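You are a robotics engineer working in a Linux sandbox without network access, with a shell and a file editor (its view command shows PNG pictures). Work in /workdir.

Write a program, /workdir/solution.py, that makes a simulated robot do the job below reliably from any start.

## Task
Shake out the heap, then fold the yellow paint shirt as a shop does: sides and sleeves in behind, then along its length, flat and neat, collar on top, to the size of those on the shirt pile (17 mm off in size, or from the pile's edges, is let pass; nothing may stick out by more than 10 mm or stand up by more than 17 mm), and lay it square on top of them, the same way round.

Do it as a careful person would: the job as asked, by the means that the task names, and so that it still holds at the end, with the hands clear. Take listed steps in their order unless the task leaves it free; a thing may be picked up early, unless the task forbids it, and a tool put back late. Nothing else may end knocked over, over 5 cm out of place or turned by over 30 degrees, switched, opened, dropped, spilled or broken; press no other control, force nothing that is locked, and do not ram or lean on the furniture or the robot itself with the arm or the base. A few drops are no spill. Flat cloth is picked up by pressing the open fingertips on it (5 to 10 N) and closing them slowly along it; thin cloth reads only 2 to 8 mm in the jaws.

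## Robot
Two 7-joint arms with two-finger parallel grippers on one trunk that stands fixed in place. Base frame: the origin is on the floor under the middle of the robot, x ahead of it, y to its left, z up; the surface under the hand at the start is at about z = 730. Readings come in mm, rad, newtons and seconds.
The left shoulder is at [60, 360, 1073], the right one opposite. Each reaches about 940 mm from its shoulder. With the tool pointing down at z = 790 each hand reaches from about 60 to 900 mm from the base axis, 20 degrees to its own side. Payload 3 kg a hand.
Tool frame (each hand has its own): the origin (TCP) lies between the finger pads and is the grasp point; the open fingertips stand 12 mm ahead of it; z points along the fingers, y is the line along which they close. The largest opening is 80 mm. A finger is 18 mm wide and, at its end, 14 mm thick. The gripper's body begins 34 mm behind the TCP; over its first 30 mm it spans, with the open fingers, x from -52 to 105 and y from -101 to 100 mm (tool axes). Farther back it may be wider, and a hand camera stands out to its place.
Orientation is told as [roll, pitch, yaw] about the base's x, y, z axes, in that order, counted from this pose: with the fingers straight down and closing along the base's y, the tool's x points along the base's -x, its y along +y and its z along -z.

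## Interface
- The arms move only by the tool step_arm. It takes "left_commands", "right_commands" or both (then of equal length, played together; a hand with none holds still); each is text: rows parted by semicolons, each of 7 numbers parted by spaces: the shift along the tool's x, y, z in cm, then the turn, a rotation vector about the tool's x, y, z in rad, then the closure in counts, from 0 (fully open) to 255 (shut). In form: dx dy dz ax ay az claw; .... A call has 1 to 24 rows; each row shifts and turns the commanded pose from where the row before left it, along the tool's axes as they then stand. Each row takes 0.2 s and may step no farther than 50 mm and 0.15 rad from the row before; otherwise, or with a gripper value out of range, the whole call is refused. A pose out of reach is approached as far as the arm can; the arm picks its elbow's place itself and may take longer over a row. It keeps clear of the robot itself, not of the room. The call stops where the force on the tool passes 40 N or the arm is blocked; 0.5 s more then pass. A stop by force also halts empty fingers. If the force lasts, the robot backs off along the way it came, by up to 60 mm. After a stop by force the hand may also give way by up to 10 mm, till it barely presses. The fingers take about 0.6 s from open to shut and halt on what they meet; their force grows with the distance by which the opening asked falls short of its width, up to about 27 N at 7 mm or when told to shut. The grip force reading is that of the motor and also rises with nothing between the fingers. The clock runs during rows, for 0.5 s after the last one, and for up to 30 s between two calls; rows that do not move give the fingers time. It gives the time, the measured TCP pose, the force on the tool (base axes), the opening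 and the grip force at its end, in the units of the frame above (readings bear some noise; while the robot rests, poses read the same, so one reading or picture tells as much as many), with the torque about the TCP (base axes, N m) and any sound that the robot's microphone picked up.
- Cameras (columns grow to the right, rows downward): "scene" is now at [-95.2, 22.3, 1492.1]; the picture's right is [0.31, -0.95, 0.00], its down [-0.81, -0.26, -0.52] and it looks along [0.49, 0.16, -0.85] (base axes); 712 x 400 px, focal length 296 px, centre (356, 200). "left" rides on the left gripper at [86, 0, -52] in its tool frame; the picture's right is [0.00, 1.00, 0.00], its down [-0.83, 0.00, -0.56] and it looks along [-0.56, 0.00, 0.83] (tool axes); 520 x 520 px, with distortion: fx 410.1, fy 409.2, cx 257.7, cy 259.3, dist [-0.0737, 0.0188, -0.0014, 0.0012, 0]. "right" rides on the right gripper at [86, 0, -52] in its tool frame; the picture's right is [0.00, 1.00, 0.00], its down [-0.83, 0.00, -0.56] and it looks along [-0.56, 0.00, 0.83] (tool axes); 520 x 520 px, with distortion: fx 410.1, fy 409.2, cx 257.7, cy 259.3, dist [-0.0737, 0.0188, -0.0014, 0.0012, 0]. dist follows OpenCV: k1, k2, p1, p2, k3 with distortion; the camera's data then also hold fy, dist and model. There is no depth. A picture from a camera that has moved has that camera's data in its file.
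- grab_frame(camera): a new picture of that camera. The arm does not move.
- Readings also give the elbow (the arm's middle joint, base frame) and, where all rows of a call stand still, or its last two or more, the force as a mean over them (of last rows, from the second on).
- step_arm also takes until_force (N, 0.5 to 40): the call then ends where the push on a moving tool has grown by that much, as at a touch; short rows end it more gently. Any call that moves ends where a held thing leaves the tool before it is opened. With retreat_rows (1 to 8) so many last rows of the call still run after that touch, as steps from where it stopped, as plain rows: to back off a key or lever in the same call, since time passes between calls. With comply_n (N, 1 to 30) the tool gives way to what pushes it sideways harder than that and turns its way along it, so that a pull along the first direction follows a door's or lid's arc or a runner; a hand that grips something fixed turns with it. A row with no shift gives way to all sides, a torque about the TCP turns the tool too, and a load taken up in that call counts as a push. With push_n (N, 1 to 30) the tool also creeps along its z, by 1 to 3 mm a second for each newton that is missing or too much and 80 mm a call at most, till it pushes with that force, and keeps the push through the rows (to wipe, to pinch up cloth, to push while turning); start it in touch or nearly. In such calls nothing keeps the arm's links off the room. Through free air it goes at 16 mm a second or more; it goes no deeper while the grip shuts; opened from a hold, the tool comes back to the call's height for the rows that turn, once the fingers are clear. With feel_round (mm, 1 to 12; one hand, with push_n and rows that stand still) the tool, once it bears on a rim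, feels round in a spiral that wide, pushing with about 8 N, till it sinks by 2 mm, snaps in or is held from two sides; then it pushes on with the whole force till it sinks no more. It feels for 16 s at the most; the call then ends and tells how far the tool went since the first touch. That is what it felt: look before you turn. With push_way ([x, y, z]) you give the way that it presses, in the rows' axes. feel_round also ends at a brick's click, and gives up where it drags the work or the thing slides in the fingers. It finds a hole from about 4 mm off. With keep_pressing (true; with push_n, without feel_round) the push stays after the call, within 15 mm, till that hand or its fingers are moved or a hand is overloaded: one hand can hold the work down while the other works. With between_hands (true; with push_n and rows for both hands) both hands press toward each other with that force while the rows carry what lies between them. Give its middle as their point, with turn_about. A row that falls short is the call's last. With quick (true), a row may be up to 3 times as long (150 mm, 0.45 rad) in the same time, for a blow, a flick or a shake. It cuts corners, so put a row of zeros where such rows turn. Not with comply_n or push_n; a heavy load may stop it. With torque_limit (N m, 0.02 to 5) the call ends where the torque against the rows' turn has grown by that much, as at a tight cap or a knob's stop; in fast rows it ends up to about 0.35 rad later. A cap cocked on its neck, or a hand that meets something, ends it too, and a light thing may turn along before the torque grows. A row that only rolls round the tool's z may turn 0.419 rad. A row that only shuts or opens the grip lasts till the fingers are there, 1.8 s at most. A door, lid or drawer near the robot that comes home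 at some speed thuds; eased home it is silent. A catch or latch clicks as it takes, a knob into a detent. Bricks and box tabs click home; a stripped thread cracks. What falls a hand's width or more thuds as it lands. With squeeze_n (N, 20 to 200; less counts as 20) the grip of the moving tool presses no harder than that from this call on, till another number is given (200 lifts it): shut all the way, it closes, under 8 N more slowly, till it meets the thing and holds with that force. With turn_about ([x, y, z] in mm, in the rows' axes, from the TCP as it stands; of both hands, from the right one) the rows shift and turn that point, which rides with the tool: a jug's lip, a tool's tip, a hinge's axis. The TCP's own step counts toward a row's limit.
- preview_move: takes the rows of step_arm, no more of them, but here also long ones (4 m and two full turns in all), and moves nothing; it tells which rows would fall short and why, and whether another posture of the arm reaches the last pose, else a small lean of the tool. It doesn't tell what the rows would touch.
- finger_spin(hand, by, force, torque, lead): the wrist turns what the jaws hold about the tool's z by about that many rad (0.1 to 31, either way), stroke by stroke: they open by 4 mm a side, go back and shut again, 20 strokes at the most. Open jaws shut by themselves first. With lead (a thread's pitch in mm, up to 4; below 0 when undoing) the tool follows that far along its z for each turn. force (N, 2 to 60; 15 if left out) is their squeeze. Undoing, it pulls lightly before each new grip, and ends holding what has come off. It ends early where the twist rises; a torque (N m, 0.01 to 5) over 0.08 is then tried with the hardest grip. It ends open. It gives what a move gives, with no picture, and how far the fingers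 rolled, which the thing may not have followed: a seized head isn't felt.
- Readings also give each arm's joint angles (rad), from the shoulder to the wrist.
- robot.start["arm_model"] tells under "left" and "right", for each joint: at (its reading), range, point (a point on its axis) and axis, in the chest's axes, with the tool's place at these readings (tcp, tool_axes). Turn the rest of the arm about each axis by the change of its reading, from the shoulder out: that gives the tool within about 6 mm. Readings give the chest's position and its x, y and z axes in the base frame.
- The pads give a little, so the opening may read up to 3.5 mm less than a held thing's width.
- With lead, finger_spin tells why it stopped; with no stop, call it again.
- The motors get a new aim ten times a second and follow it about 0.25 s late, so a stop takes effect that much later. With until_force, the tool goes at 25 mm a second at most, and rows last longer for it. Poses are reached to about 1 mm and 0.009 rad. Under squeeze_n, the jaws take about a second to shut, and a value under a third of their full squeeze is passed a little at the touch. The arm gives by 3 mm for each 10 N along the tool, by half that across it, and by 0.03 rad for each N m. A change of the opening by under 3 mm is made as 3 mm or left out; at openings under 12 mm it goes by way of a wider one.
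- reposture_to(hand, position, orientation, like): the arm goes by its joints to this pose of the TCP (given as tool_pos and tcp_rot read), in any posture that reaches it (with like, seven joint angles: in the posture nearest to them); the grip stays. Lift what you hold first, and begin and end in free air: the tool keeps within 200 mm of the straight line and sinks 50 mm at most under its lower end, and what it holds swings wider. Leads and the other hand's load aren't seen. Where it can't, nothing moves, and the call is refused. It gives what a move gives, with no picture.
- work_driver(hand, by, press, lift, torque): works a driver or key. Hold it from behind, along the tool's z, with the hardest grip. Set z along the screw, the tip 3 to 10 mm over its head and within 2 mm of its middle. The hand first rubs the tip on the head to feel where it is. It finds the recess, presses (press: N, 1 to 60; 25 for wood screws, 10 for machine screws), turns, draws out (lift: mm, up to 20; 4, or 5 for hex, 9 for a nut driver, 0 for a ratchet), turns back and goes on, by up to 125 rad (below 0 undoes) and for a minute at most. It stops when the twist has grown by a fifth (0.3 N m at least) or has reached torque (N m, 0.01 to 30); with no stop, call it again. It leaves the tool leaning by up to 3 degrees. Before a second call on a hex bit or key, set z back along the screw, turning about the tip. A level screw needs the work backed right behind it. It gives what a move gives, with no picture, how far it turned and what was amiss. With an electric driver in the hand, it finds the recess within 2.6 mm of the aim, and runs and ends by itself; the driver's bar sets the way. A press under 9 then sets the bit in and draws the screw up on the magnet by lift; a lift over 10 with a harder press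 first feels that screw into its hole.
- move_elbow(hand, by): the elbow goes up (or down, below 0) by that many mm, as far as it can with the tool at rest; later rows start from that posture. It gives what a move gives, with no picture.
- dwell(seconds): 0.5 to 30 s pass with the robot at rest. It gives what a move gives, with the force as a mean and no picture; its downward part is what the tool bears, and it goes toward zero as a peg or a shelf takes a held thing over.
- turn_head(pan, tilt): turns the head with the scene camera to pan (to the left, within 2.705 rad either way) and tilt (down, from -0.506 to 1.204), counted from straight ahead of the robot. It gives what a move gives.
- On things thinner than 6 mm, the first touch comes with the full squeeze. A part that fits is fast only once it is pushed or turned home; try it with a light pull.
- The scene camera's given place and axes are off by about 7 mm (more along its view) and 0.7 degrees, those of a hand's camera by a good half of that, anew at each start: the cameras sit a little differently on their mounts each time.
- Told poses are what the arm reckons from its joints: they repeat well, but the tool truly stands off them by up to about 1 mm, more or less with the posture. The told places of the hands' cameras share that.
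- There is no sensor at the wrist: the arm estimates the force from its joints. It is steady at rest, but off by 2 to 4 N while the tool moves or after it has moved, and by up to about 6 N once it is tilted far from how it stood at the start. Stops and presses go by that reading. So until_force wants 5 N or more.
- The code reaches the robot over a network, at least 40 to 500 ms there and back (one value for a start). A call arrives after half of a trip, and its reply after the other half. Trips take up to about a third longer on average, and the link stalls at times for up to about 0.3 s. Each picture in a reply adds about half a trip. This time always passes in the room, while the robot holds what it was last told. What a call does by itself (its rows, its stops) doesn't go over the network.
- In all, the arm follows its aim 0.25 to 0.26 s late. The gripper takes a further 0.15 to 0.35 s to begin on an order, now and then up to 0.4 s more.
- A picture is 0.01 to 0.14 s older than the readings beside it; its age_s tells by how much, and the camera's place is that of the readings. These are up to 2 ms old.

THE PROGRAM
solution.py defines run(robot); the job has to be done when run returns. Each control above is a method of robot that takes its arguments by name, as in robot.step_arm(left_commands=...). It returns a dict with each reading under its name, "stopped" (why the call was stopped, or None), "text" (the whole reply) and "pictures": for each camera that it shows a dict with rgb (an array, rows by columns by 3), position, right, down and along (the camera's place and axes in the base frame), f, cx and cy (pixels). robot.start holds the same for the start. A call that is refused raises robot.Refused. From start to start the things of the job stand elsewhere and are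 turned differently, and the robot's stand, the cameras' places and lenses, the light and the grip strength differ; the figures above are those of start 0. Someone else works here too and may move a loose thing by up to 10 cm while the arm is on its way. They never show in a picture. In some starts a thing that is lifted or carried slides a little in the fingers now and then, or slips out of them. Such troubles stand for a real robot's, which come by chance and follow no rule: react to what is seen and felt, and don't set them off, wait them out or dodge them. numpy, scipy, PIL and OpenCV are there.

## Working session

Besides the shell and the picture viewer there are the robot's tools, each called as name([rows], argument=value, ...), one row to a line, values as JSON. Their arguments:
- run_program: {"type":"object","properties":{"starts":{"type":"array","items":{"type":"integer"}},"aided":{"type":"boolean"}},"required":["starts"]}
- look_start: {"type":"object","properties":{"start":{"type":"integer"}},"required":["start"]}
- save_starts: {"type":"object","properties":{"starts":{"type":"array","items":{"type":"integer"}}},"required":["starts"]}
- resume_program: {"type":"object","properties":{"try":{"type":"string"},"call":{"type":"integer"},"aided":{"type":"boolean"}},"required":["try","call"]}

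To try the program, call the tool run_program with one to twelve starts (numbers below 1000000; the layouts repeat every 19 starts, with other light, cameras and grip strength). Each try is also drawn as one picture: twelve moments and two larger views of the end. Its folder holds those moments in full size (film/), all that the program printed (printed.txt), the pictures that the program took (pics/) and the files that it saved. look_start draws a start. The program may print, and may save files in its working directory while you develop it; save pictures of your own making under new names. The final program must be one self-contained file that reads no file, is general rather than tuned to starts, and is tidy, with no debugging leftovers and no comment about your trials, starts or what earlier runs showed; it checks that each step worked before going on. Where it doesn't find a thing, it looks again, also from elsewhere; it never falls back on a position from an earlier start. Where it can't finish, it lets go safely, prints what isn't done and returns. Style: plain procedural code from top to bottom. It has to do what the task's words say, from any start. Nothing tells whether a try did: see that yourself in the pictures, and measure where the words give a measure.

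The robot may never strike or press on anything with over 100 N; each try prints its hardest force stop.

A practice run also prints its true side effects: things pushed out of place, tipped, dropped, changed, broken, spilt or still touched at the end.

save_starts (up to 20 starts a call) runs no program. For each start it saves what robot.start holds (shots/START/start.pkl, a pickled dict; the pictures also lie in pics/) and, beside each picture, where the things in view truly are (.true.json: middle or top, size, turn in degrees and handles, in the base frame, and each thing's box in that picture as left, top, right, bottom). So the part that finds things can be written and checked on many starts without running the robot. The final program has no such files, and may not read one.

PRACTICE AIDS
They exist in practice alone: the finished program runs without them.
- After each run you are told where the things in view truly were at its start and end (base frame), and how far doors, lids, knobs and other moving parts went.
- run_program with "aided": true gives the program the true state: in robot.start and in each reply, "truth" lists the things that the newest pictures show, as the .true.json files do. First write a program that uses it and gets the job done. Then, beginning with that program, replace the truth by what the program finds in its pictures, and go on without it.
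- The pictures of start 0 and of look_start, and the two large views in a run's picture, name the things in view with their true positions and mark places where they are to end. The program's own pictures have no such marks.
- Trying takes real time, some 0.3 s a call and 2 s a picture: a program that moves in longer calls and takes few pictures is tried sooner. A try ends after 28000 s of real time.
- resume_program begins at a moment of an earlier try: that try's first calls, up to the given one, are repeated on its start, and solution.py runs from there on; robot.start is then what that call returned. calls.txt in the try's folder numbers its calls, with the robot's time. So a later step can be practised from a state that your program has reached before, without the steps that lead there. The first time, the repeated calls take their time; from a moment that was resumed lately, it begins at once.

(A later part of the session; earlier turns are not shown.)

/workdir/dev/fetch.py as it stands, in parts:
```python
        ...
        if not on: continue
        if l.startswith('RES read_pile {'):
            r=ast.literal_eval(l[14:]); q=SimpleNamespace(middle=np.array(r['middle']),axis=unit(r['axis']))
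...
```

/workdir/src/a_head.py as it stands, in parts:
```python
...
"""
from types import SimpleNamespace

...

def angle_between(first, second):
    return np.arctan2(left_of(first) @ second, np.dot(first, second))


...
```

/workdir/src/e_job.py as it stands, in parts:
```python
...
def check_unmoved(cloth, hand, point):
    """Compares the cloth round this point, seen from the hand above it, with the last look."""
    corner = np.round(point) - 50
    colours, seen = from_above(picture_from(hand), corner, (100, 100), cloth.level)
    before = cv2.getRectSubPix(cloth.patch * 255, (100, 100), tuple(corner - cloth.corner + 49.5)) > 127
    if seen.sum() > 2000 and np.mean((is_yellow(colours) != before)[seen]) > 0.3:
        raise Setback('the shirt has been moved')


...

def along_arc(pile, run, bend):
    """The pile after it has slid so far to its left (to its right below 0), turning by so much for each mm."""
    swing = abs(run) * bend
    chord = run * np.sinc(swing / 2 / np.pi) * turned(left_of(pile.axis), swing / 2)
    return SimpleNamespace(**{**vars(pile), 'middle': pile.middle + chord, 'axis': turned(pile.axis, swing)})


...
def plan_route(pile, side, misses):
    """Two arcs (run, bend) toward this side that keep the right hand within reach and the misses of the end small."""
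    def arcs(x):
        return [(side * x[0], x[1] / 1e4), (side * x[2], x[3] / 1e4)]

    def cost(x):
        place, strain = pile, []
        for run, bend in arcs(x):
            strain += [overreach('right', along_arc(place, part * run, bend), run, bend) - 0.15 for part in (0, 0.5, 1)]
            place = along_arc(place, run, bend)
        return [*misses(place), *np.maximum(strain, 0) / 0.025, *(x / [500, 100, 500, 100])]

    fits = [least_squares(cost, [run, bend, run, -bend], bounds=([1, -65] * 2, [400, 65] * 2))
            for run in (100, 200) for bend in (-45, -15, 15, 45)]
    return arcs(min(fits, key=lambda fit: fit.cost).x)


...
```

```bash
cd /workdir && ls runs/032_start110/*.pkl | xargs -n1 basename | tr '\n' ' '; cat > dev/keeps.py <<'E'
"""usage: keeps.py out run_dir n n n : top views of kept looks"""
import sys,glob,pickle,numpy as np,cv2
ns={}; exec(''.join(open(f'/workdir/src/{n}.py').read() for n in ('a_head','b_move','c_see','d_look','e_job')),ns)
ims=[]
for n in sys.argv[3:]:
    f=glob.glob(f'/workdir/runs/{sys.argv[2]}/{int(n):02d}_*.pkl')[0]; D=pickle.load(open(f,'rb'))
    pile='pile' in f; mid=np.array(D[2],float); z=760 if pile else D[3]; S=500
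    col=[]
    for p in D[0]:
        c,s=ns['from_above'](p,np.round(mid)-S//2,(S,S),z); im=(np.clip(c*s[...,None],0,1.2)*200).astype(np.uint8)
        im=np.ascontiguousarray(im.transpose(1,0,2)[::-1,::-1]); cv2.putText(im,n,(5,20),0,0.7,(255,0,0),2); col.append(cv2.resize(im,None,fx=.7,fy=.7,interpolation=cv2.INTER_AREA))
    ims.append(np.vstack(col))
cv2.imwrite(sys.argv[1],np.hstack(ims)[...,::-1])
E
grep -n "^KEEP\|^== " runs/032_start110/log.txt | awk '{printf "%s %s | ", $2, $3}'
```

```text
01_look.pkl 02_pile.pkl 03_look.pkl 04_look.pkl 05_look.pkl 06_look.pkl 07_look.pkl 08_look.pkl 09_look.pkl 10_look.pkl 11_pile.pkl 12_pile.pkl 13_look.pkl 14_pile.pkl 15_look.pkl 16_pile.pkl 17_look.pkl 18_pile.pkl 19_look.pkl 20_pile.pkl 21_look.pkl 22_pile.pkl 23_look.pkl 24_pile.pkl 25_look.pkl 1 look | 2 pile | return_pile 20 | spread_out 20 | 3 look | lay_by_tips 24 | shake_and_lay 31 | 4 look | lay_by_hem 43 | shake_and_lay 48 | 5 look | draw_out_sleeves 60 | 6 look | fold_first_side 72 | 7 look | fold_side 76 | fold_second_side 85 | 8 look | fold_side 90 | fold_length 99 | 9 look | 10 look | fetch_pile 118 | 11 pile | plan_route 123 | push_pile 123 | 12 pile | transfer 137 | 13 look | pick_up 141 | lay_on 149 | inspect 153 | 14 pile | 15 look | pat_flat 158 | tuck_in 176 | inspect 176 | 16 pile | 17 look | inspect 188 | 18 pile | 19 look | withdraw 193 | return_pile 197 | track_pile 197 | 20 pile | 21 look | push_pile 203 | track_pile 209 | 22 pile | 23 look | plan_route 215 | push_pile 215 | track_pile 224 | 24 pile | 25 look | 
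```

```bash
cd /workdir && python dev/keeps.py /tmp/s.png 032_start110 2 9 10 12 14
```

```text
(no output)
```

View /tmp/s.png

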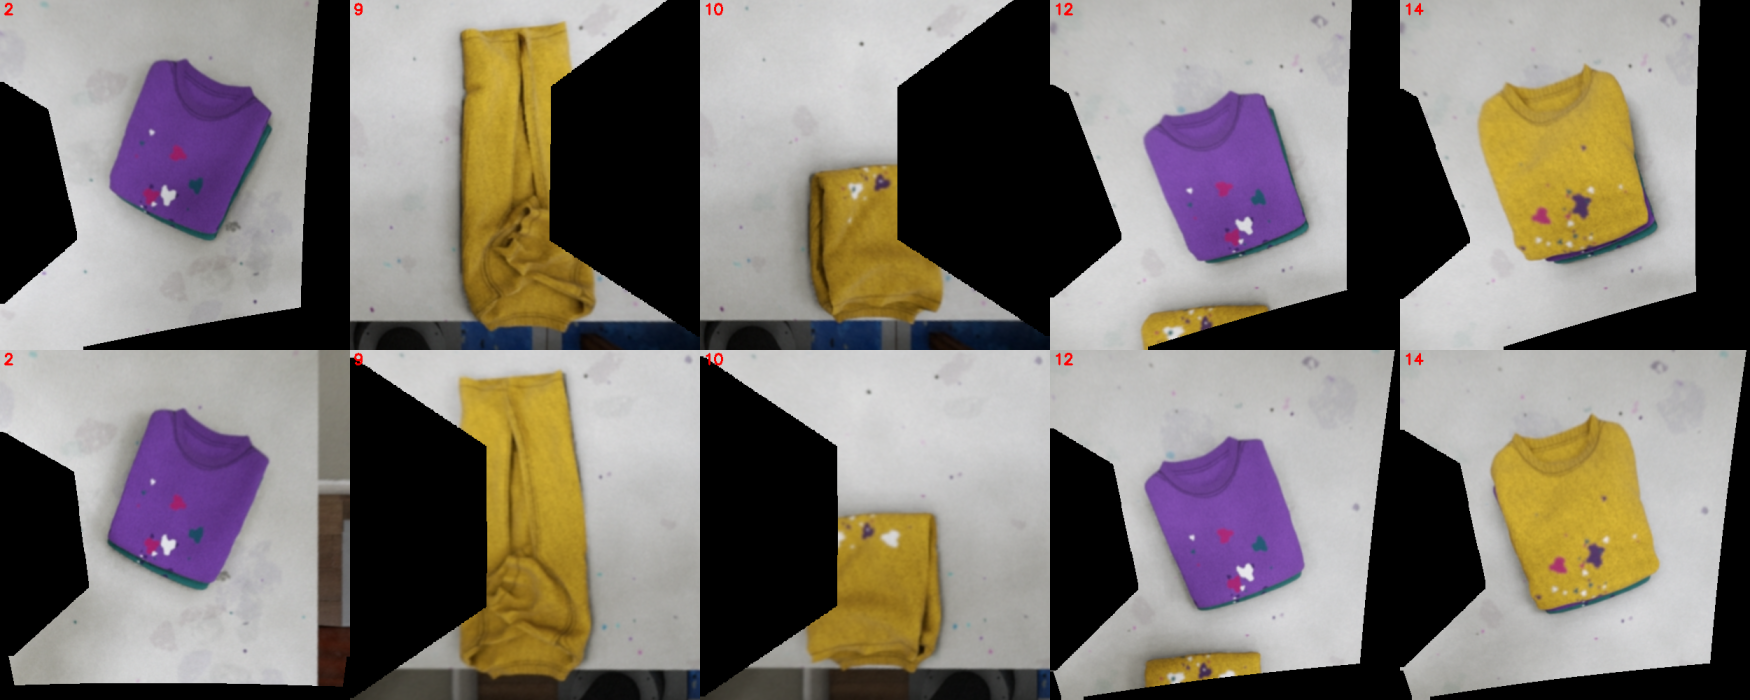

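```bash
cd /workdir && sed -n '/^== pick_up/,/^== inspect/p' runs/032_start110/log.txt | cut -c1-175 | grep -v "^STATE\|^RES"; for s in 86 87 88 89 90 93 94 95 98 102 103 110; do grep "RES read_pile" runs/032_start$s/log.txt | python -c "
import sys,ast,numpy as np
print($s,*[f\"{np.round(d['middle']).astype(int)} {np.degrees(np.arctan2(*d['axis'][::-1])):.0f} {d['length']:.0f}x{d['width']:.0f} h{d['height']:.0f} |\" for d in (ast.literal_eval(l[14:]) for l in sys.stdin)])"; done
```

```text
== pick_up 141
[142] t=233.2 real=1012 step_arm  transfer>pick_up>pinch
     l [564.3, 18.7, 852.5] aim [564.4  18.3 853. ] F [-0.1, 0.7, -0.1] w 48.2 q [ 0.1  0.5  0.5  2.  -0.2  0.6 -0.8] ey 298.0
     r [565.9, -114.7, 853.4] aim [ 567.7 -114.7  853. ] F [0.4, -0.1, 1.5] w 48.5 q [-0.7  0.8  1.1  2.2 -0.9  0.7 -0.6] ey -455.0
[143] t=233.2 real=1014 grab_frame left pinch>check_unmoved>picture_from
[144] t=233.2 real=1015 grab_frame right pinch>check_unmoved>picture_from
[145] t=235.2 real=1025 step_arm  pick_up>pinch>attempt
     l [564.6, 18.3, 752.5] aim [564.4  18.3 751.5] F [-0.1, 1.0, 4.6] w 48.2 q [ 0.2  0.7  0.4  2.  -0.3  0.4 -0.8] ey 279.1
     r [566.3, -114.3, 752.1] aim [ 567.7 -114.7  751.5] F [-0.4, -0.8, 2.8] w 48.5 q [-0.5  0.9  0.8  2.1 -1.1  0.6 -0.5] ey -439.9
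[146] t=236.0 real=1031 step_arm  transfer>pick_up>pinch
     l [564.8, 18.1, 750.9] aim [564.4  18.3 749. ] F [0.6, 2.6, 8.1] w 48.2 q [ 0.2  0.8  0.4  2.  -0.3  0.4 -0.8] ey 279.1
     r [566.5, -114.0, 750.3] aim [ 567.7 -114.7  748.6] F [-0.9, -0.8, 6.0] w 48.5 q [-0.5  0.9  0.8  2.1 -1.1  0.6 -0.5] ey -439.2
[147] t=236.7 real=1036 step_arm  transfer>pick_up>pinch
     l [564.5, 18.2, 750.5] aim [564.4  18.3 747.4] F [1.0, 3.2, 9.2] w 48.2 q [ 0.2  0.8  0.4  2.  -0.3  0.4 -0.8] ey 279.0
     r [566.6, -113.8, 749.9] aim [ 567.7 -114.7  746.8] F [-1.1, -1.0, 7.2] w 48.5 q [-0.5  0.9  0.8  2.1 -1.1  0.6 -0.5] ey -439.0
[148] t=238.3 real=1052 step_arm  pinch>attempt>set_opening
     l [565.3, 17.9, 751.2] aim [564.4  18.3 747.4] F [1.5, 0.4, 8.4] w 3.6 q [ 0.2  0.8  0.4  2.  -0.3  0.4 -0.8] ey 278.3
     r [567.3, -113.7, 750.0] aim [ 567.7 -114.7  746.8] F [0.1, -0.2, 7.5] w 5.8 q [-0.5  0.9  0.8  2.1 -1.1  0.6 -0.5] ey -439.0
[149] t=241.6 real=1088 step_arm  insist>transfer>pick_up
     l [404.7, 14.4, 1019.1] aim [ 404.7   14.3 1019.8] F [-1.0, 2.3, -2.0] w 3.3 q [ 0.3 -0.2  0.5  2.6 -0.   0.5 -0.7] ey 326.0
     r [408.2, -119.2, 1020.3] aim [ 408.  -118.6 1019.8] F [0.6, 0.8, -2.2] w 5.6 q [-1.6  0.7  2.2  2.7 -1.   0.8 -0.3] ey -533.0
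== lay_on 149
[150] t=246.7 real=1146 step_arm  insist>transfer>lay_on
     l [859.8, 32.1, 1027.8] aim [ 859.4   32.5 1028.6] F [-0.3, 2.5, -3.0] w 3.2 q [ 0.3  0.9  0.3  1.  -0.5  0.7 -0.6] ey 265.0
     r [904.6, -91.7, 1026.8] aim [ 905.4  -92.2 1026.8] F [0.4, 0.1, -2.4] w 5.5 q [ 0.   1.2  0.9  0.6 -0.9  1.  -1.4] ey -290.1
[151] t=251.1 real=1187 step_arm  insist>transfer>lay_on
     l [652.1, -44.9, 802.9] aim [650.9 -44.6 802.3] F [0.1, 1.8, -0.4] w 3.2 q [ 0.7  0.8 -0.2  1.8 -0.9  0.2  0.3] ey 186.0
     r [696.6, -169.0, 801.0] aim [ 696.9 -169.2  800.5] F [2.2, 1.3, 0.2] w 5.6 q [-0.4  0.9  0.6  1.9 -1.5  0.3 -0.5] ey -432.2
[152] t=252.2 real=1199 step_arm  transfer>lay_on>set_opening
     l [651.9, -45.2, 802.7] aim [650.9 -44.6 802.3] F [-0.7, 1.7, -0.3] w 28.2 q [ 0.7  0.8 -0.2  1.8 -0.9  0.2  0.3] ey 186.0
     r [696.6, -169.2, 800.9] aim [ 696.9 -169.2  800.5] F [1.6, 1.0, -0.7] w 27.6 q [-0.4  0.9  0.6  1.9 -1.5  0.3 -0.5] ey -433.0
[153] t=255.6 real=1213 step_arm  insist>transfer>lay_on
     l [597.3, -66.0, 897.6] aim [596.3 -64.6 897.8] F [0.0, 1.1, 0.2] w 28.2 q [ 0.1  0.7  0.6  1.8 -0.2  0.6 -0.5] ey 292.1
     r [642.6, -190.6, 895.8] aim [ 642.4 -189.3  895.9] F [-1.1, -0.4, 1.5] w 27.6 q [-0.6  0.7  1.   1.9 -0.7  1.1 -1.2] ey -440.1
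== inspect 153
86 [ 604 -490] -15 221x180 h33 | [ 604 -490] -15 221x181 h33 | [ 600 -256] 5 219x181 h34 |
87 [ 633 -425] 20 220x180 h35 | [ 633 -425] 19 221x182 h33 | [ 605 -250] 4 219x181 h35 |
88 [ 463 -577] -17 221x180 h35 | [ 463 -576] -17 221x181 h35 | [ 590 -283] 9 220x182 h36 |
89 [ 661 -499] -21 219x180 h36 | [ 660 -500] -20 220x180 h35 | [ 592 -274] 12 220x181 h35 |
90 [ 677 -505] 1 219x180 h34 | [ 677 -505] 1 220x180 h33 | [ 600 -263] 6 219x181 h35 |
93 [ 508 -568] 26 220x180 h35 | [ 508 -568] 26 220x180 h36 | [ 613 -253] 3 220x180 h36 |
94 [ 611 -484] -9 219x179 h36 | [ 611 -483] -10 218x179 h36 | [ 603 -251] 5 218x180 h36 |
95 [ 662 -538] 8 220x179 h35 | [ 662 -537] 8 220x180 h35 | [ 608 -251] 5 219x181 h36 |
98 [ 726 -531] 34 220x180 h34 | [ 727 -531] 36 222x179 h34 | [ 609 -261] 5 219x181 h35 |
102 [ 688 -539] -15 220x180 h35 | [ 688 -539] -15 220x180 h35 | [ 596 -257] 6 221x182 h32 |
103 [ 820 -502] 13 221x178 h35 | [ 819 -502] 13 220x179 h35 | [747 -83] 13 220x181 h35 |
110 [ 814 -537] -22 224x182 h30 | [ 814 -535] -22 223x183 h31 | [765 -78] 20 213x180 h37 |
```

```bash
cd /workdir && cat > dev/lay.py <<'E'
import sys,glob,re,ast,numpy as np
for run in sys.argv[1:]:
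  for f in sorted(glob.glob(f'runs/{run}_start*/log.txt')):
    t=open(f).read()
    if '== pick_up' not in t or 'RES inspect' not in t: continue
    a,b=t.split('== pick_up',1); b,c=b.split('== lay_on',1); c,d=c.split('RES inspect',1)
    pk=ast.literal_eval(re.findall(r'RES box_round (.*)',a)[-1]); pl=ast.literal_eval(re.findall(r'RES read_pile (.*)',a)[-1])
    w=re.findall(r' w ([\d.]+)',b)[-2:]; ov=np.array(d.split('\n')[0].strip(' []').split(),float)
    ys=re.findall(r'RES box_round (.*)',d); sk=np.nan
    if ys: y=ast.literal_eval(ys[0]); sk=np.degrees(np.arctan2(*y['axis'][::-1])-np.arctan2(*pl['axis'][::-1]))
    print(f.split('/')[1],'w',*w,f"pk {pk['length']:.0f} {np.degrees(np.arctan(pk['axis'][1]/pk['axis'][0])):.0f}deg x{pk['middle'][0]:.0f} pile {pl['length']:.0f} x{pl['middle'][0]:.0f} {np.degrees(np.arctan2(*pl['axis'][::-1])):.0f}deg | c/f {ov[0]:.0f} {ov[1]:.0f} gain {ov[0]+ov[1]+pl['length']+9-pk['length']:.0f} shift {(ov[0]-ov[1])/2:.0f} lr {(ov[2]-ov[3])/2:.0f} skew {sk:.1f}")
E
python dev/lay.py 029 030 032
```

```text
029_start1 w 4.7 5.3 pk 214 -0deg x451 pile 218 x604 4deg | c/f 2 -4 gain 12 shift 3 lr -1 skew -0.6
029_start11 w 6.5 5.2 pk 214 1deg x455 pile 217 x601 4deg | c/f -9 6 gain 9 shift -7 lr -3 skew 2.2
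029_start13 w 5.4 5.2 pk 217 4deg x459 pile 220 x580 10deg | c/f 7 2 gain 21 shift 2 lr 0 skew 4.3
029_start16 w 4.0 5.0 pk 210 1deg x458 pile 218 x610 5deg | c/f -0 -2 gain 15 shift 1 lr -7 skew -3.5
029_start18 w 4.9 4.3 pk 216 1deg x459 pile 217 x598 7deg | c/f 6 -8 gain 9 shift 7 lr -6 skew -0.1
029_start3 w 6.7 5.9 pk 212 1deg x457 pile 218 x606 5deg | c/f -4 4 gain 15 shift -4 lr -0 skew -2.8
029_start5 w 6.1 7.6 pk 215 -3deg x454 pile 217 x595 5deg | c/f 5 1 gain 16 shift 2 lr -7 skew -4.2
029_start6 w 4.1 5.0 pk 223 -1deg x456 pile 220 x615 6deg | c/f 1 0 gain 8 shift 0 lr -10 skew -4.2
029_start7 w 6.9 5.9 pk 215 0deg x450 pile 220 x586 7deg | c/f -1 -1 gain 13 shift 0 lr -3 skew 3.8
030_start76 w 7.6 5.8 pk 217 -0deg x452 pile 219 x613 4deg | c/f 2 3 gain 16 shift -1 lr -0 skew 0.5
030_start77 w 5.3 5.3 pk 217 1deg x456 pile 219 x608 5deg | c/f 9 -2 gain 17 shift 5 lr 5 skew -0.2
030_start78 w 4.8 5.5 pk 218 -0deg x456 pile 219 x598 6deg | c/f 3 1 gain 14 shift 1 lr -0 skew -0.4
030_start79 w 3.0 5.9 pk 218 1deg x460 pile 218 x605 8deg | c/f 5 -1 gain 13 shift 3 lr -11 skew -0.5
030_start80 w 6.0 5.8 pk 212 3deg x455 pile 220 x601 9deg | c/f 1 2 gain 20 shift -1 lr 3 skew -0.1
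030_start81 w 7.0 6.6 pk 217 1deg x455 pile 220 x597 5deg | c/f -4 5 gain 14 shift -5 lr 3 skew 3.5
030_start82 w 3.4 6.5 pk 218 -0deg x455 pile 220 x613 6deg | c/f 5 -4 gain 12 shift 4 lr -6 skew -2.4
030_start84 w 5.3 5.4 pk 215 2deg x450 pile 220 x744 14deg | c/f -8 1 gain 7 shift -4 lr -2 skew 0.5
030_start85 w 5.7 6.6 pk 217 2deg x453 pile 219 x611 5deg | c/f 8 -2 gain 17 shift 5 lr 2 skew 0.5
030_start91 w 6.4 8.1 pk 226 1deg x456 pile 220 x753 17deg | c/f -0 4 gain 6 shift -2 lr 2 skew 2.1
030_start92 w 5.5 7.4 pk 215 0deg x460 pile 220 x610 5deg | c/f -3 2 gain 13 shift -2 lr -3 skew -0.1
032_start102 w 6.7 6.5 pk 212 1deg x454 pile 221 x596 6deg | c/f -5 8 gain 21 shift -7 lr 3 skew 0.3
032_start103 w 7.4 5.3 pk 218 5deg x450 pile 220 x747 13deg | c/f 3 3 gain 17 shift 0 lr 5 skew 2.1
032_start110 w 3.3 5.6 pk 227 1deg x460 pile 213 x765 20deg | c/f 20 -1 gain 13 shift 11 lr -6 skew -4.9
032_start86 w 6.6 5.4 pk 216 0deg x462 pile 219 x600 5deg | c/f -2 2 gain 12 shift -2 lr -1 skew -0.1
032_start87 w 6.5 5.8 pk 213 3deg x458 pile 219 x605 4deg | c/f -0 2 gain 17 shift -1 lr 5 skew 3.6
032_start88 w 7.2 6.0 pk 214 4deg x450 pile 220 x590 9deg | c/f 1 2 gain 17 shift -0 lr -2 skew 1.5
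032_start89 w 5.2 5.5 pk 214 5deg x451 pile 220 x592 12deg | c/f -5 -0 gain 9 shift -2 lr -2 skew 2.1
032_start90 w 6.0 6.5 pk 215 4deg x451 pile 219 x600 6deg | c/f -2 -1 gain 11 shift -1 lr 3 skew 3.2
032_start93 w 6.3 6.3 pk 217 -0deg x456 pile 220 x613 3deg | c/f -2 1 gain 10 shift -2 lr 1 skew -0.7
032_start94 w 4.6 5.3 pk 217 0deg x454 pile 218 x603 5deg | c/f -7 8 gain 11 shift -7 lr -2 skew -2.8
032_start95 w 6.7 5.9 pk 212 2deg x451 pile 219 x608 5deg | c/f -11 6 gain 11 shift -9 lr 4 skew 1.1
032_start98 w 4.3 6.3 pk 213 3deg x453 pile 219 x609 5deg | c/f 4 0 gain 20 shift 2 lr -4 skew 0.3
```

```bash
cd /workdir && for s in 89 94; do tac runs/032_start$s/log.txt | sed '/^== plan_route/q' | tac | sed -n '1,/^== track_pile/p' | cut -c1-150 | grep -v "^STATE\|^==" | sed 's/ q \[.*//'; done
```

```text
RES plan_route [(np.float64(-78.86203933575474), np.float64(0.006499999999999999)), (np.float64(-167.04924652714232), np.float64(-0.006499999999999999
[195] t=342.9 real=1629 step_arm  insist>return_pile>push_pile
     r [520.6, -159.8, 772.1] aim [ 520.4 -159.8  772.3] F [-1.6, -1.6, -0.6] w 79.5
[196] t=344.0 real=1631 step_arm  insist>return_pile>push_pile
     r [522.5, -165.9, 746.7] aim [ 521.9 -165.7  747.3] F [-1.2, -1.1, 0.3] w 79.5
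[197] t=348.7 real=1688 step_arm  return_pile>push_pile>attempt
     r [523.8, -291.2, 747.8] aim [ 522.7 -291.4  747.3] F [-2.6, 0.0, 0.2] w 79.5
[198] t=349.6 real=1691 step_arm  insist>return_pile>push_pile
     r [513.8, -281.7, 747.6] aim [ 513.1 -281.2  747.3] F [-0.2, -1.7, 0.6] w 79.5
[199] t=351.0 real=1692 step_arm  insist>return_pile>push_pile
     r [550.6, -247.0, 747.3] aim [ 549.5 -246.9  747.3] F [-2.2, -0.7, 0.5] w 79.5
[200] t=356.5 real=1757 step_arm  return_pile>push_pile>attempt
     r [669.6, -326.9, 747.3] aim [ 668.8 -326.2  747.3] F [-2.8, -0.8, -3.1] w 79.5
[201] t=360.0 real=1797 step_arm  return_pile>push_pile>attempt
     r [706.9, -401.7, 748.2] aim [ 706.6 -400.6  747.3] F [-2.5, -1.2, -1.9] w 79.5
[202] t=360.8 real=1799 step_arm  insist>return_pile>push_pile
     r [711.8, -388.7, 748.3] aim [ 711.1 -387.4  747.3] F [-1.9, -1.7, -1.4] w 79.5
[203] t=362.1 real=1800 step_arm  insist>return_pile>push_pile
     r [713.9, -380.7, 877.7] aim [ 713.7 -379.8  877.3] F [-2.0, -2.2, -1.4] w 79.5
RES push_pile None
RES plan_route [(np.float64(-104.87927271859284), np.float64(0.0012060949835616059)), (np.float64(-129.42658266362778), np.float64(-0.0025913172404575
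[208] t=446.2 real=1872 step_arm  insist>return_pile>push_pile
     r [586.3, -120.9, 771.3] aim [ 586.7 -120.8  772.3] F [1.1, -3.9, -1.2] w 79.9
[209] t=447.6 real=1873 step_arm  insist>return_pile>push_pile
     r [586.9, -127.2, 746.7] aim [ 587.  -126.8  747.3] F [-0.9, -3.5, 1.1] w 79.9
[210] t=451.9 real=1897 step_arm  return_pile>push_pile>attempt
     r [585.2, -247.7, 746.8] aim [ 584.9 -247.4  747.3] F [0.6, -1.3, 0.1] w 79.9
[211] t=453.2 real=1899 step_arm  insist>return_pile>push_pile
     r [582.8, -234.0, 746.7] aim [ 582.5 -233.6  747.3] F [2.3, -4.0, 1.1] w 79.9
[212] t=454.8 real=1901 step_arm  insist>return_pile>push_pile
     r [601.9, -230.0, 746.5] aim [ 602.  -230.3  747.3] F [0.9, -4.3, 1.2] w 79.9
[213] t=459.8 real=1931 step_arm  return_pile>push_pile>attempt
     r [641.2, -376.9, 748.2] aim [ 640.9 -376.9  747.3] F [-2.4, -1.0, 0.7] w 79.9
[214] t=461.1 real=1933 step_arm  insist>return_pile>push_pile
     r [643.0, -362.5, 747.8] aim [ 643.2 -363.1  747.3] F [0.5, -2.8, 1.1] w 79.9
[215] t=462.8 real=1934 step_arm  insist>return_pile>push_pile
     r [644.4, -354.4, 878.2] aim [ 644.6 -355.2  877.3] F [1.0, -2.3, 0.4] w 79.9
RES push_pile None
```

View /workdir/runs/032_start89/film.png

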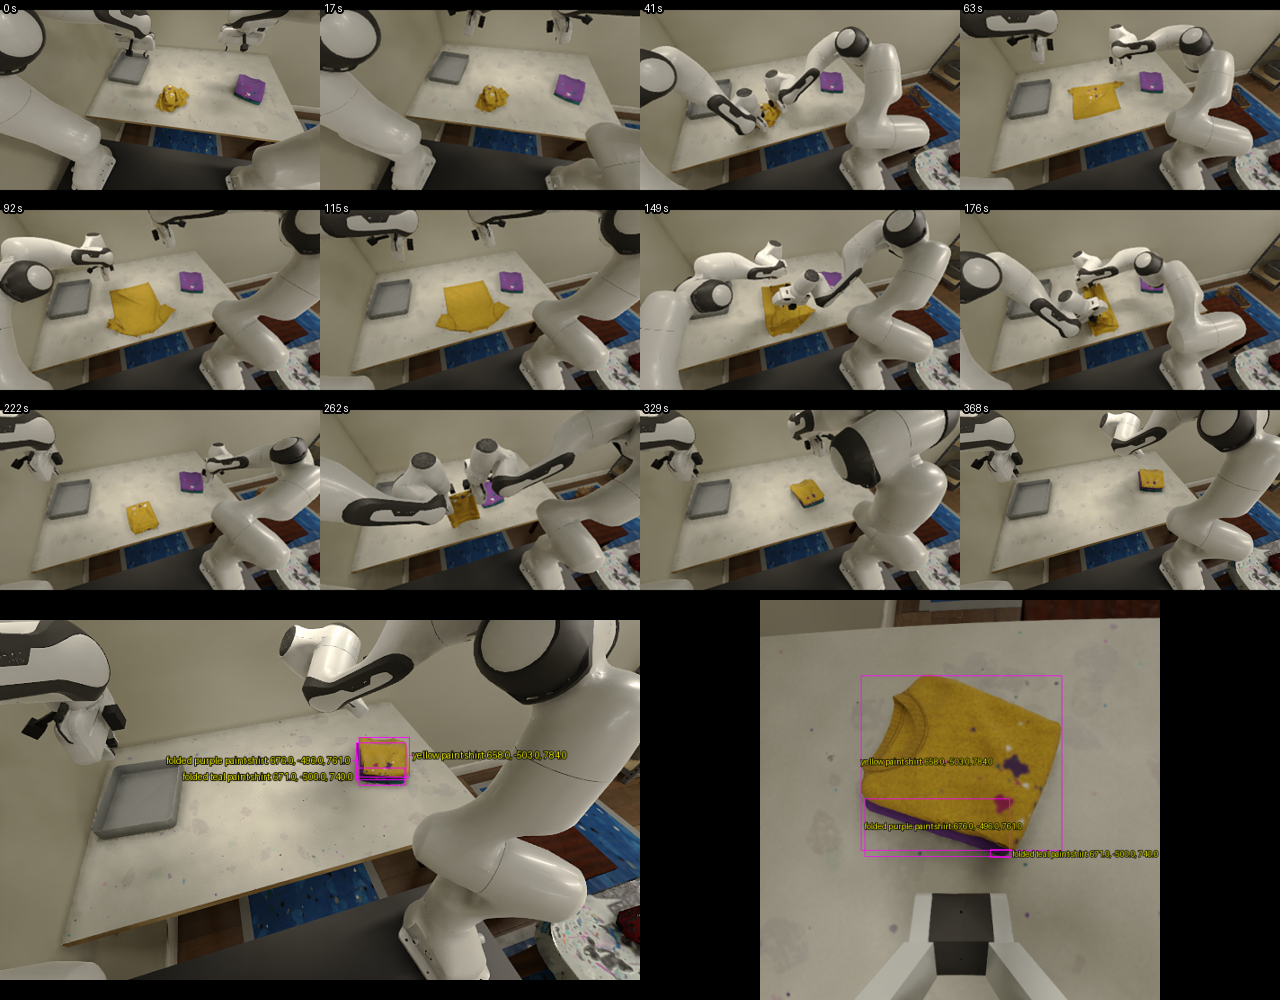

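```bash
cd /workdir && cat dev/judge.py | head -40; for r in 030 032; do for d in runs/${r}_start*; do echo -n "$(basename $d) "; tac $d/log.txt | grep -m1 "RES plan_route" | sed 's/np.float64//g' | python -c "
import sys,ast; a=ast.literal_eval(sys.stdin.read()[15:]); print(*[f'{r:.0f}/{b*1e4:.0f}' for r,b in a])"; done; done; ls runs/030_start76 | grep -v pkl; cat runs/030_start76/printed.txt | head
```

```text
"""usage: judge.py out run start:x,y,turn ... : last look at the pile against the purple shirt's true end place"""
import sys,re
exec(open('/workdir/dev/hmap.py').read().split("if __name__=='__main__':\n    cols")[0])
POLY=np.array([(-114.5,94.5),(80,94.5),(114.5,55),(114.5,-55),(80,-94.5),(-114.5,-94.5)])
out,run=sys.argv[1:3]; ims=[]
for arg in sys.argv[3:]:
    s,t=arg.split(':'); x,y,yaw=map(float,t.split(',')); d=f'/workdir/runs/{run}_start{s}'
    D=pickle.load(open(sorted(glob.glob(d+'/*_pile.pkl'),key=lambda f:int(f.split('/')[-1].split('_')[0]))[-1],'rb'))
    a=np.radians(yaw+90); ax=np.array([np.cos(a),np.sin(a)]); ac=np.array([-ax[1],ax[0]]); Q=POLY@np.array([ax,ac]); mid=np.array([x,y])
    c=ns['map_cloth'](D[0],mid,783,(440,440)); p=(c.outline-mid)@np.column_stack([ax,ac]); b=ns['box_round'](p,np.array([1.,0]))
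    ov=np.array([p[:,0].max()-114.5,-p[:,0].min()-114.5,p[:,1].max()-94.5,-p[:,1].min()-94.5])
    w=[np.ptp(p[np.abs(p[:,0]-u)<4,1]) for u in (p[:,0].min()+25,0,p[:,0].max()-45)]
    own=[l[12:].strip() for l in open(d+'/log.txt') if l.startswith('RES inspect')]
    print(s,'over c/f/l/r',np.round(ov),f'box {b.length:.0f}x{b.width:.0f} {np.degrees(np.arctan2(b.axis[1],b.axis[0])):.0f}deg','w',np.round(w),'own',own[0],own[-1])
    im=top(D[0],mid,786,(400,400),k=0); M=cv2.getRotationMatrix2D((200,200),-np.degrees(a),1); im=cv2.warpAffine(im,M,(400,400))[50:350,70:330].copy()
    cv2.rectangle(im,(130-94,150-114),(130+94,150+114),(0,0,255),1); cv2.putText(im,s,(3,14),0,0.5,(255,0,0),1); ims.append(im)
while len(ims)>6 and len(ims)%6: ims.append(ims[0]*0)
Image.fromarray(np.vstack([np.hstack(ims[i:i+6]) for i in range(0,len(ims),6)])).save(out)
030_start76 -149/10 -145/-7
030_start77 -72/-8 -129/41
030_start78 -98/4 -169/-42
030_start79 -164/26 -118/3
030_start80 -113/5 -111/2
030_start81 -113/-56 -98/41
030_start82 -145/45 -136/-39
030_start83 -21/0 -134/-66
030_start84 -153/-11 -151/9
030_start85 -97/-70 -162/70
030_start91 -68/-28 -282/-13
030_start92 -184/28 -179/-25
032_start102 -145/44 -169/-60
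032_start103 -156/-17 -151/13
032_start110 -25/19 -314/-12
032_start86 -96/7 -139/-30
032_start87 -74/-9 -103/26
032_start88 -181/-54 -148/33
032_start89 -79/65 -167/-65
032_start90 -122/30 -135/-39
032_start93 -149/-65 -208/65
032_start94 -105/12 -129/-26
032_start95 -148/14 -145/-12
032_start98 -166/24 -128/10
calls.txt
film
film.png
log.txt
pics
printed.txt
solution.py
```

```bash
cd /workdir && cat > dev/ret.py <<'E'
import sys,glob,re,ast,numpy as np
src=''.join(open(f'/workdir/src/{n}.py').read() for n in ('a_head','b_move','c_see','d_look','e_job'))
cases=[]
for f in sorted(glob.glob('runs/030_start*/log.txt')+glob.glob('runs/032_start*/log.txt')):
    P=[ast.literal_eval(l[14:]) for l in open(f) if l.startswith('RES read_pile {')]
    if P[2]['middle'][1]<-200 and '83' not in f: cases.append((f.split('/')[1],P[1],P[2]))
out={c[0]:[] for c in cases}
for bound,wpos,wang,wb in ((65,5,.06,100),(65,8,.12,30),(65,10,.12,20),(45,8,.1,50)):
    ns={}; exec(src.replace('-65] * 2, [400, 65]',f'-{bound}] * 2, [400, {bound}]').replace('[500, 100, 500, 100]',f'[500, {wb}, 500, {wb}]').replace('(-45, -15, 15, 45)','(-40, -15, 15, 40)'),ns)
    S=ns['SimpleNamespace']; mk=lambda d:S(**{k:np.array(v) if isinstance(v,list) else v for k,v in d.items()})
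    for name,h,b in cases:
        h,b=mk(h),mk(b)
        arcs=ns['plan_route'](b,-1,lambda p:[*(p.middle-h.middle)/wpos,ns['angle_between'](p.axis,h.axis)/wang]); p=b
        for a in arcs: p=ns['along_arc'](p,*a)
        out[name].append(f"{arcs[0][1]*1e4:4.0f}{arcs[1][1]*1e4:4.0f} e{np.linalg.norm(p.middle-h.middle):3.0f}{np.degrees(ns['angle_between'](h.axis,p.axis)):4.0f} |")
for k,v in out.items(): print(k.ljust(13),*v)
E
python dev/ret.py
```

```text
030_start76     11  -7 e  0   0 |   10  -6 e  1   1 |    9  -4 e  2   2 |   11  -7 e  0   0 |
030_start77     -2  36 e  0  -0 |   -2  28 e  2  -3 |   -0  22 e  3  -5 |   -3  33 e  1  -1 |
030_start78      6 -44 e  0   0 |    6 -36 e  2   3 |    3 -30 e  4   6 |    8 -41 e  1   1 |
030_start79     25   4 e  0   0 |   23  -1 e  1   0 |   22  -1 e  2   1 |   23   1 e  0   0 |
030_start80      5   2 e  0  -0 |    5   2 e  0  -0 |    4   1 e  0  -0 |    5   2 e  0  -0 |
030_start81    -52  42 e  0  -0 |  -43  27 e  4  -5 |  -35  16 e 11  -8 |  -45  40 e  3  -2 |
030_start82     43 -40 e  0   0 |   39 -32 e  3   4 |   34 -24 e  7   8 |   42 -38 e  1   1 |
030_start85    -65  65 e  2  -3 |  -44  62 e  5  -8 |  -33  46 e 13 -14 |  -45  45 e 10 -13 |
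030_start92     27 -24 e  0   0 |   25 -22 e  1   2 |   23 -18 e  3   4 |   27 -24 e  0   1 |
032_start102    43 -59 e  0   0 |   39 -50 e  3   5 |   33 -41 e  8  10 |   45 -45 e  4   6 |
032_start86      7 -30 e  0   0 |    6 -23 e  1   3 |    3 -18 e  3   4 |    7 -27 e  1   1 |
032_start87      1  23 e  0  -0 |    0  16 e  1  -2 |    0  13 e  2  -3 |   -0  20 e  0  -1 |
032_start88    -51  31 e  0  -0 |  -48  27 e  2  -4 |  -44  21 e  6  -7 |  -45  39 e  2  -2 |
032_start89     65 -65 e  1   1 |   36 -59 e  5   7 |   26 -44 e 12  13 |   45 -45 e  8  11 |
032_start90     36 -41 e  0   0 |   31 -32 e  3   4 |   25 -23 e  7   8 |   34 -38 e  1   1 |
032_start93    -65  65 e  1  -1 |  -54  64 e  3  -6 |  -49  55 e  9 -12 |  -45  45 e 12 -18 |
032_start94      3 -22 e  0   0 |    3 -17 e  1   2 |    1 -13 e  2   3 |    4 -20 e  0   1 |
032_start95     13  -9 e  0   0 |   11  -8 e  1   1 |   10  -6 e  2   2 |   12  -9 e  0   0 |
032_start98     25   8 e  0  -0 |   23   0 e  0   0 |   23  -0 e  2   1 |   24   4 e  0  -0 |
```

```bash
cd /workdir && cat > dev/mid.py <<'E'
import sys,glob,re,ast,pickle,numpy as np
ns={}; exec(''.join(open(f'/workdir/src/{n}.py').read() for n in ('a_head','b_move','c_see','d_look','e_job')),ns)
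left_of=ns['left_of']; A=ns['angle_between']
def mid(outline,box):
    p=(outline-box.middle)@np.column_stack([box.axis,left_of(box.axis)])
    u=np.linspace(-0.38,0.28,8)*box.length
    c=[(p[np.abs(p[:,0]-a)<8,1].max()+p[np.abs(p[:,0]-a)<8,1].min())/2 for a in u]
    s,o=np.polyfit(u,c,1); return np.arctan(s),o
rows=[]
for run in sys.argv[1:]:
  for f in sorted(glob.glob(f'runs/{run}_start*/log.txt')):
    t=open(f).read(); d=f[:-7]
    if '== pick_up' not in t or 'RES inspect' not in t: continue
    a,b=t.split('== pick_up',1); c=b.split('RES inspect',1)[0]
    K=lambda s:pickle.load(open(d+'%02d_look.pkl'%int(re.findall(r'KEEP (\d+) look',s)[-1]),'rb'))
    D=K(a); cl=ns['map_cloth'](D[0],D[2],D[3]); bx=ns['box_round'](cl.outline,np.array([-1.,0])); da,o=mid(cl.outline,bx)
    pl=ast.literal_eval(re.findall(r'RES read_pile (.*)',a)[-1]); pl=ns['SimpleNamespace'](**{k:np.array(v) for k,v in pl.items()})
    D=K(c); c2=ns['map_cloth'](D[0],D[2],D[3],(440,440)); db,ob=mid(c2.outline,pl)
    w=re.findall(r' w ([\d.]+)',b.split('== lay_on')[0])[-2:]
    rows.append((np.degrees(da),o,np.degrees(db),ob,float(w[0]),float(w[1]))); print(f.split('/')[1],np.round(rows[-1],1))
R=np.array(rows); print(R.mean(0).round(1),R.std(0).round(1)); print(np.corrcoef(R.T).round(2))
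for k in (2,3):
    X=np.c_[R[:,:2],np.ones(len(R))]; w=np.linalg.lstsq(X,R[:,k],rcond=None)[0]; print(w.round(2),(R[:,k]-X@w).std().round(2))
E
python dev/mid.py 029 030 032
```

```text
029_start1 [ 0.6 -0.7 -2.2  1.3  4.7  5.3]
029_start11 [ 2.  -0.7 -2.2  0.2  6.5  5.2]
029_start13 [0.2 0.6 0.3 0.6 5.4 5.2]
029_start16 [ 0.3 -0.3 -3.7 -2.   4.   5. ]
029_start18 [ 1.1 -0.3 -1.7 -3.1  4.9  4.3]
029_start3 [ 1.  -0.3 -1.4  1.4  6.7  5.9]
029_start5 [ 0.2  0.2 -1.5 -4.2  6.1  7.6]
029_start6 [ 0.7 -0.4 -5.2 -3.7  4.1  5. ]
029_start7 [ 0.4 -0.3 -0.2 -1.8  6.9  5.9]
030_start76 [-0.9  1.4 -0.6  1.9  7.6  5.8]
030_start77 [ 1.4 -0.9 -1.2  6.   5.3  5.3]
030_start78 [ 0.   0.1 -1.9  0.7  4.8  5.5]
030_start79 [ 1.2 -0.7 -5.6 -4.   3.   5.9]
030_start80 [ 0.5 -0.2 -0.2  4.1  6.   5.8]
030_start81 [ 0.   0.1 -1.6  4.7  7.   6.6]
030_start82 [-0.8  1.  -3.1 -2.9  3.4  6.5]
030_start84 [ 0.3 -0.3 -2.   0.5  5.3  5.4]
030_start85 [-0.1  0.7 -0.7  2.1  5.7  6.6]
030_start91 [-0.6 -0.3 -0.2  2.3  6.4  8.1]
030_start92 [-0.5  0.1 -1.1 -2.   5.5  7.4]
032_start102 [ 1.1 -0.5 -1.5  3.5  6.7  6.5]
032_start103 [ 1.6 -1.6 -2.6  6.5  7.4  5.3]
032_start110 [ 0.4 -0.4 -4.9 -1.6  3.3  5.6]
032_start86 [-0.1  0.1 -1.6  1.2  6.6  5.4]
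032_start87 [ 0.2 -0.3  0.3  6.1  6.5  5.8]
032_start88 [-0.2  0.3 -1.4 -0.5  7.2  6. ]
032_start89 [-1.1  1.4 -0.3 -0.7  5.2  5.5]
032_start90 [-1.2  1.1  1.2  2.   6.   6.5]
032_start93 [ 1.3 -1.3 -3.2  3.   6.3  6.3]
032_start94 [-0.4  0.2 -2.4  0.2  4.6  5.3]
032_start95 [-1.5  1.7  1.6  2.5  6.7  5.9]
032_start98 [-1.4  1.3 -0.1 -4.3  4.3  6.3]
[ 0.2  0.  -1.6  0.6  5.6  5.9] [0.9 0.8 1.7 3.  1.2 0.8]
[[ 1.   -0.89 -0.52  0.19  0.02 -0.37]
 [-0.89  1.    0.53 -0.26 -0.01  0.2 ]
 [-0.52  0.53  1.    0.38  0.58  0.27]
 [ 0.19 -0.26  0.38  1.    0.6   0.  ]
 [ 0.02 -0.01  0.58  0.6   1.    0.23]
 [-0.37  0.2   0.27  0.    0.23  1.  ]]
[-0.41  0.72 -1.54] 1.4
[-0.7  -1.71  0.79] 2.89
```

```bash
cd /workdir && cat > /tmp/pk.py <<'E'
import sys,glob,re,ast,pickle,numpy as np,cv2
ns={}; exec(''.join(open(f'/workdir/src/{n}.py').read() for n in ('a_head','b_move','c_see','d_look','e_job')),ns)
ims=[]
for name in sys.argv[1:]:
    d=f'runs/{name}/'; t=open(d+'log.txt').read(); a,b=t.split('== pick_up',1); b=b.split('== lay_on')[0]
    D=pickle.load(open(d+'%02d_look.pkl'%int(re.findall(r'KEEP (\d+) look',a)[-1]),'rb'))
    P=[np.array(ast.literal_eval(x)) for x in re.findall(r'     [lr] (\[.*?\])',b)[-4:-2]]; w=re.findall(r' w ([\d.]+)',b)[-2:]
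    c0=np.array([320,-180]); M=[ns['from_above'](p,c0,(280,260),745) for p in D[0]]
    im=np.where((np.arange(260)>130)[:,None,None],M[0][0],M[1][0]); im=(np.clip(im[...,0],0,1.1)**1.5*230).clip(0,255).astype(np.uint8); im=np.dstack([im]*3)
    for p in P: q=(p[:2]-c0).astype(int); cv2.rectangle(im,(int(q[0])-24,int(q[1])-9),(int(q[0])+24,int(q[1])+9),(0,0,255),1)
    im=np.ascontiguousarray(im.transpose(1,0,2)[::-1,::-1]); cv2.putText(im,name[-3:]+' '+' '.join(w),(3,14),0,0.5,(255,0,0),1); ims.append(im)
cv2.imwrite('/tmp/s.png',np.vstack([np.hstack(ims[:5]),np.hstack(ims[5:])]))
E
python /tmp/pk.py 030_start79 030_start82 032_start110 029_start6 029_start16 030_start76 030_start81 032_start103 032_start88 032_start95
```

```text
(no output)
```

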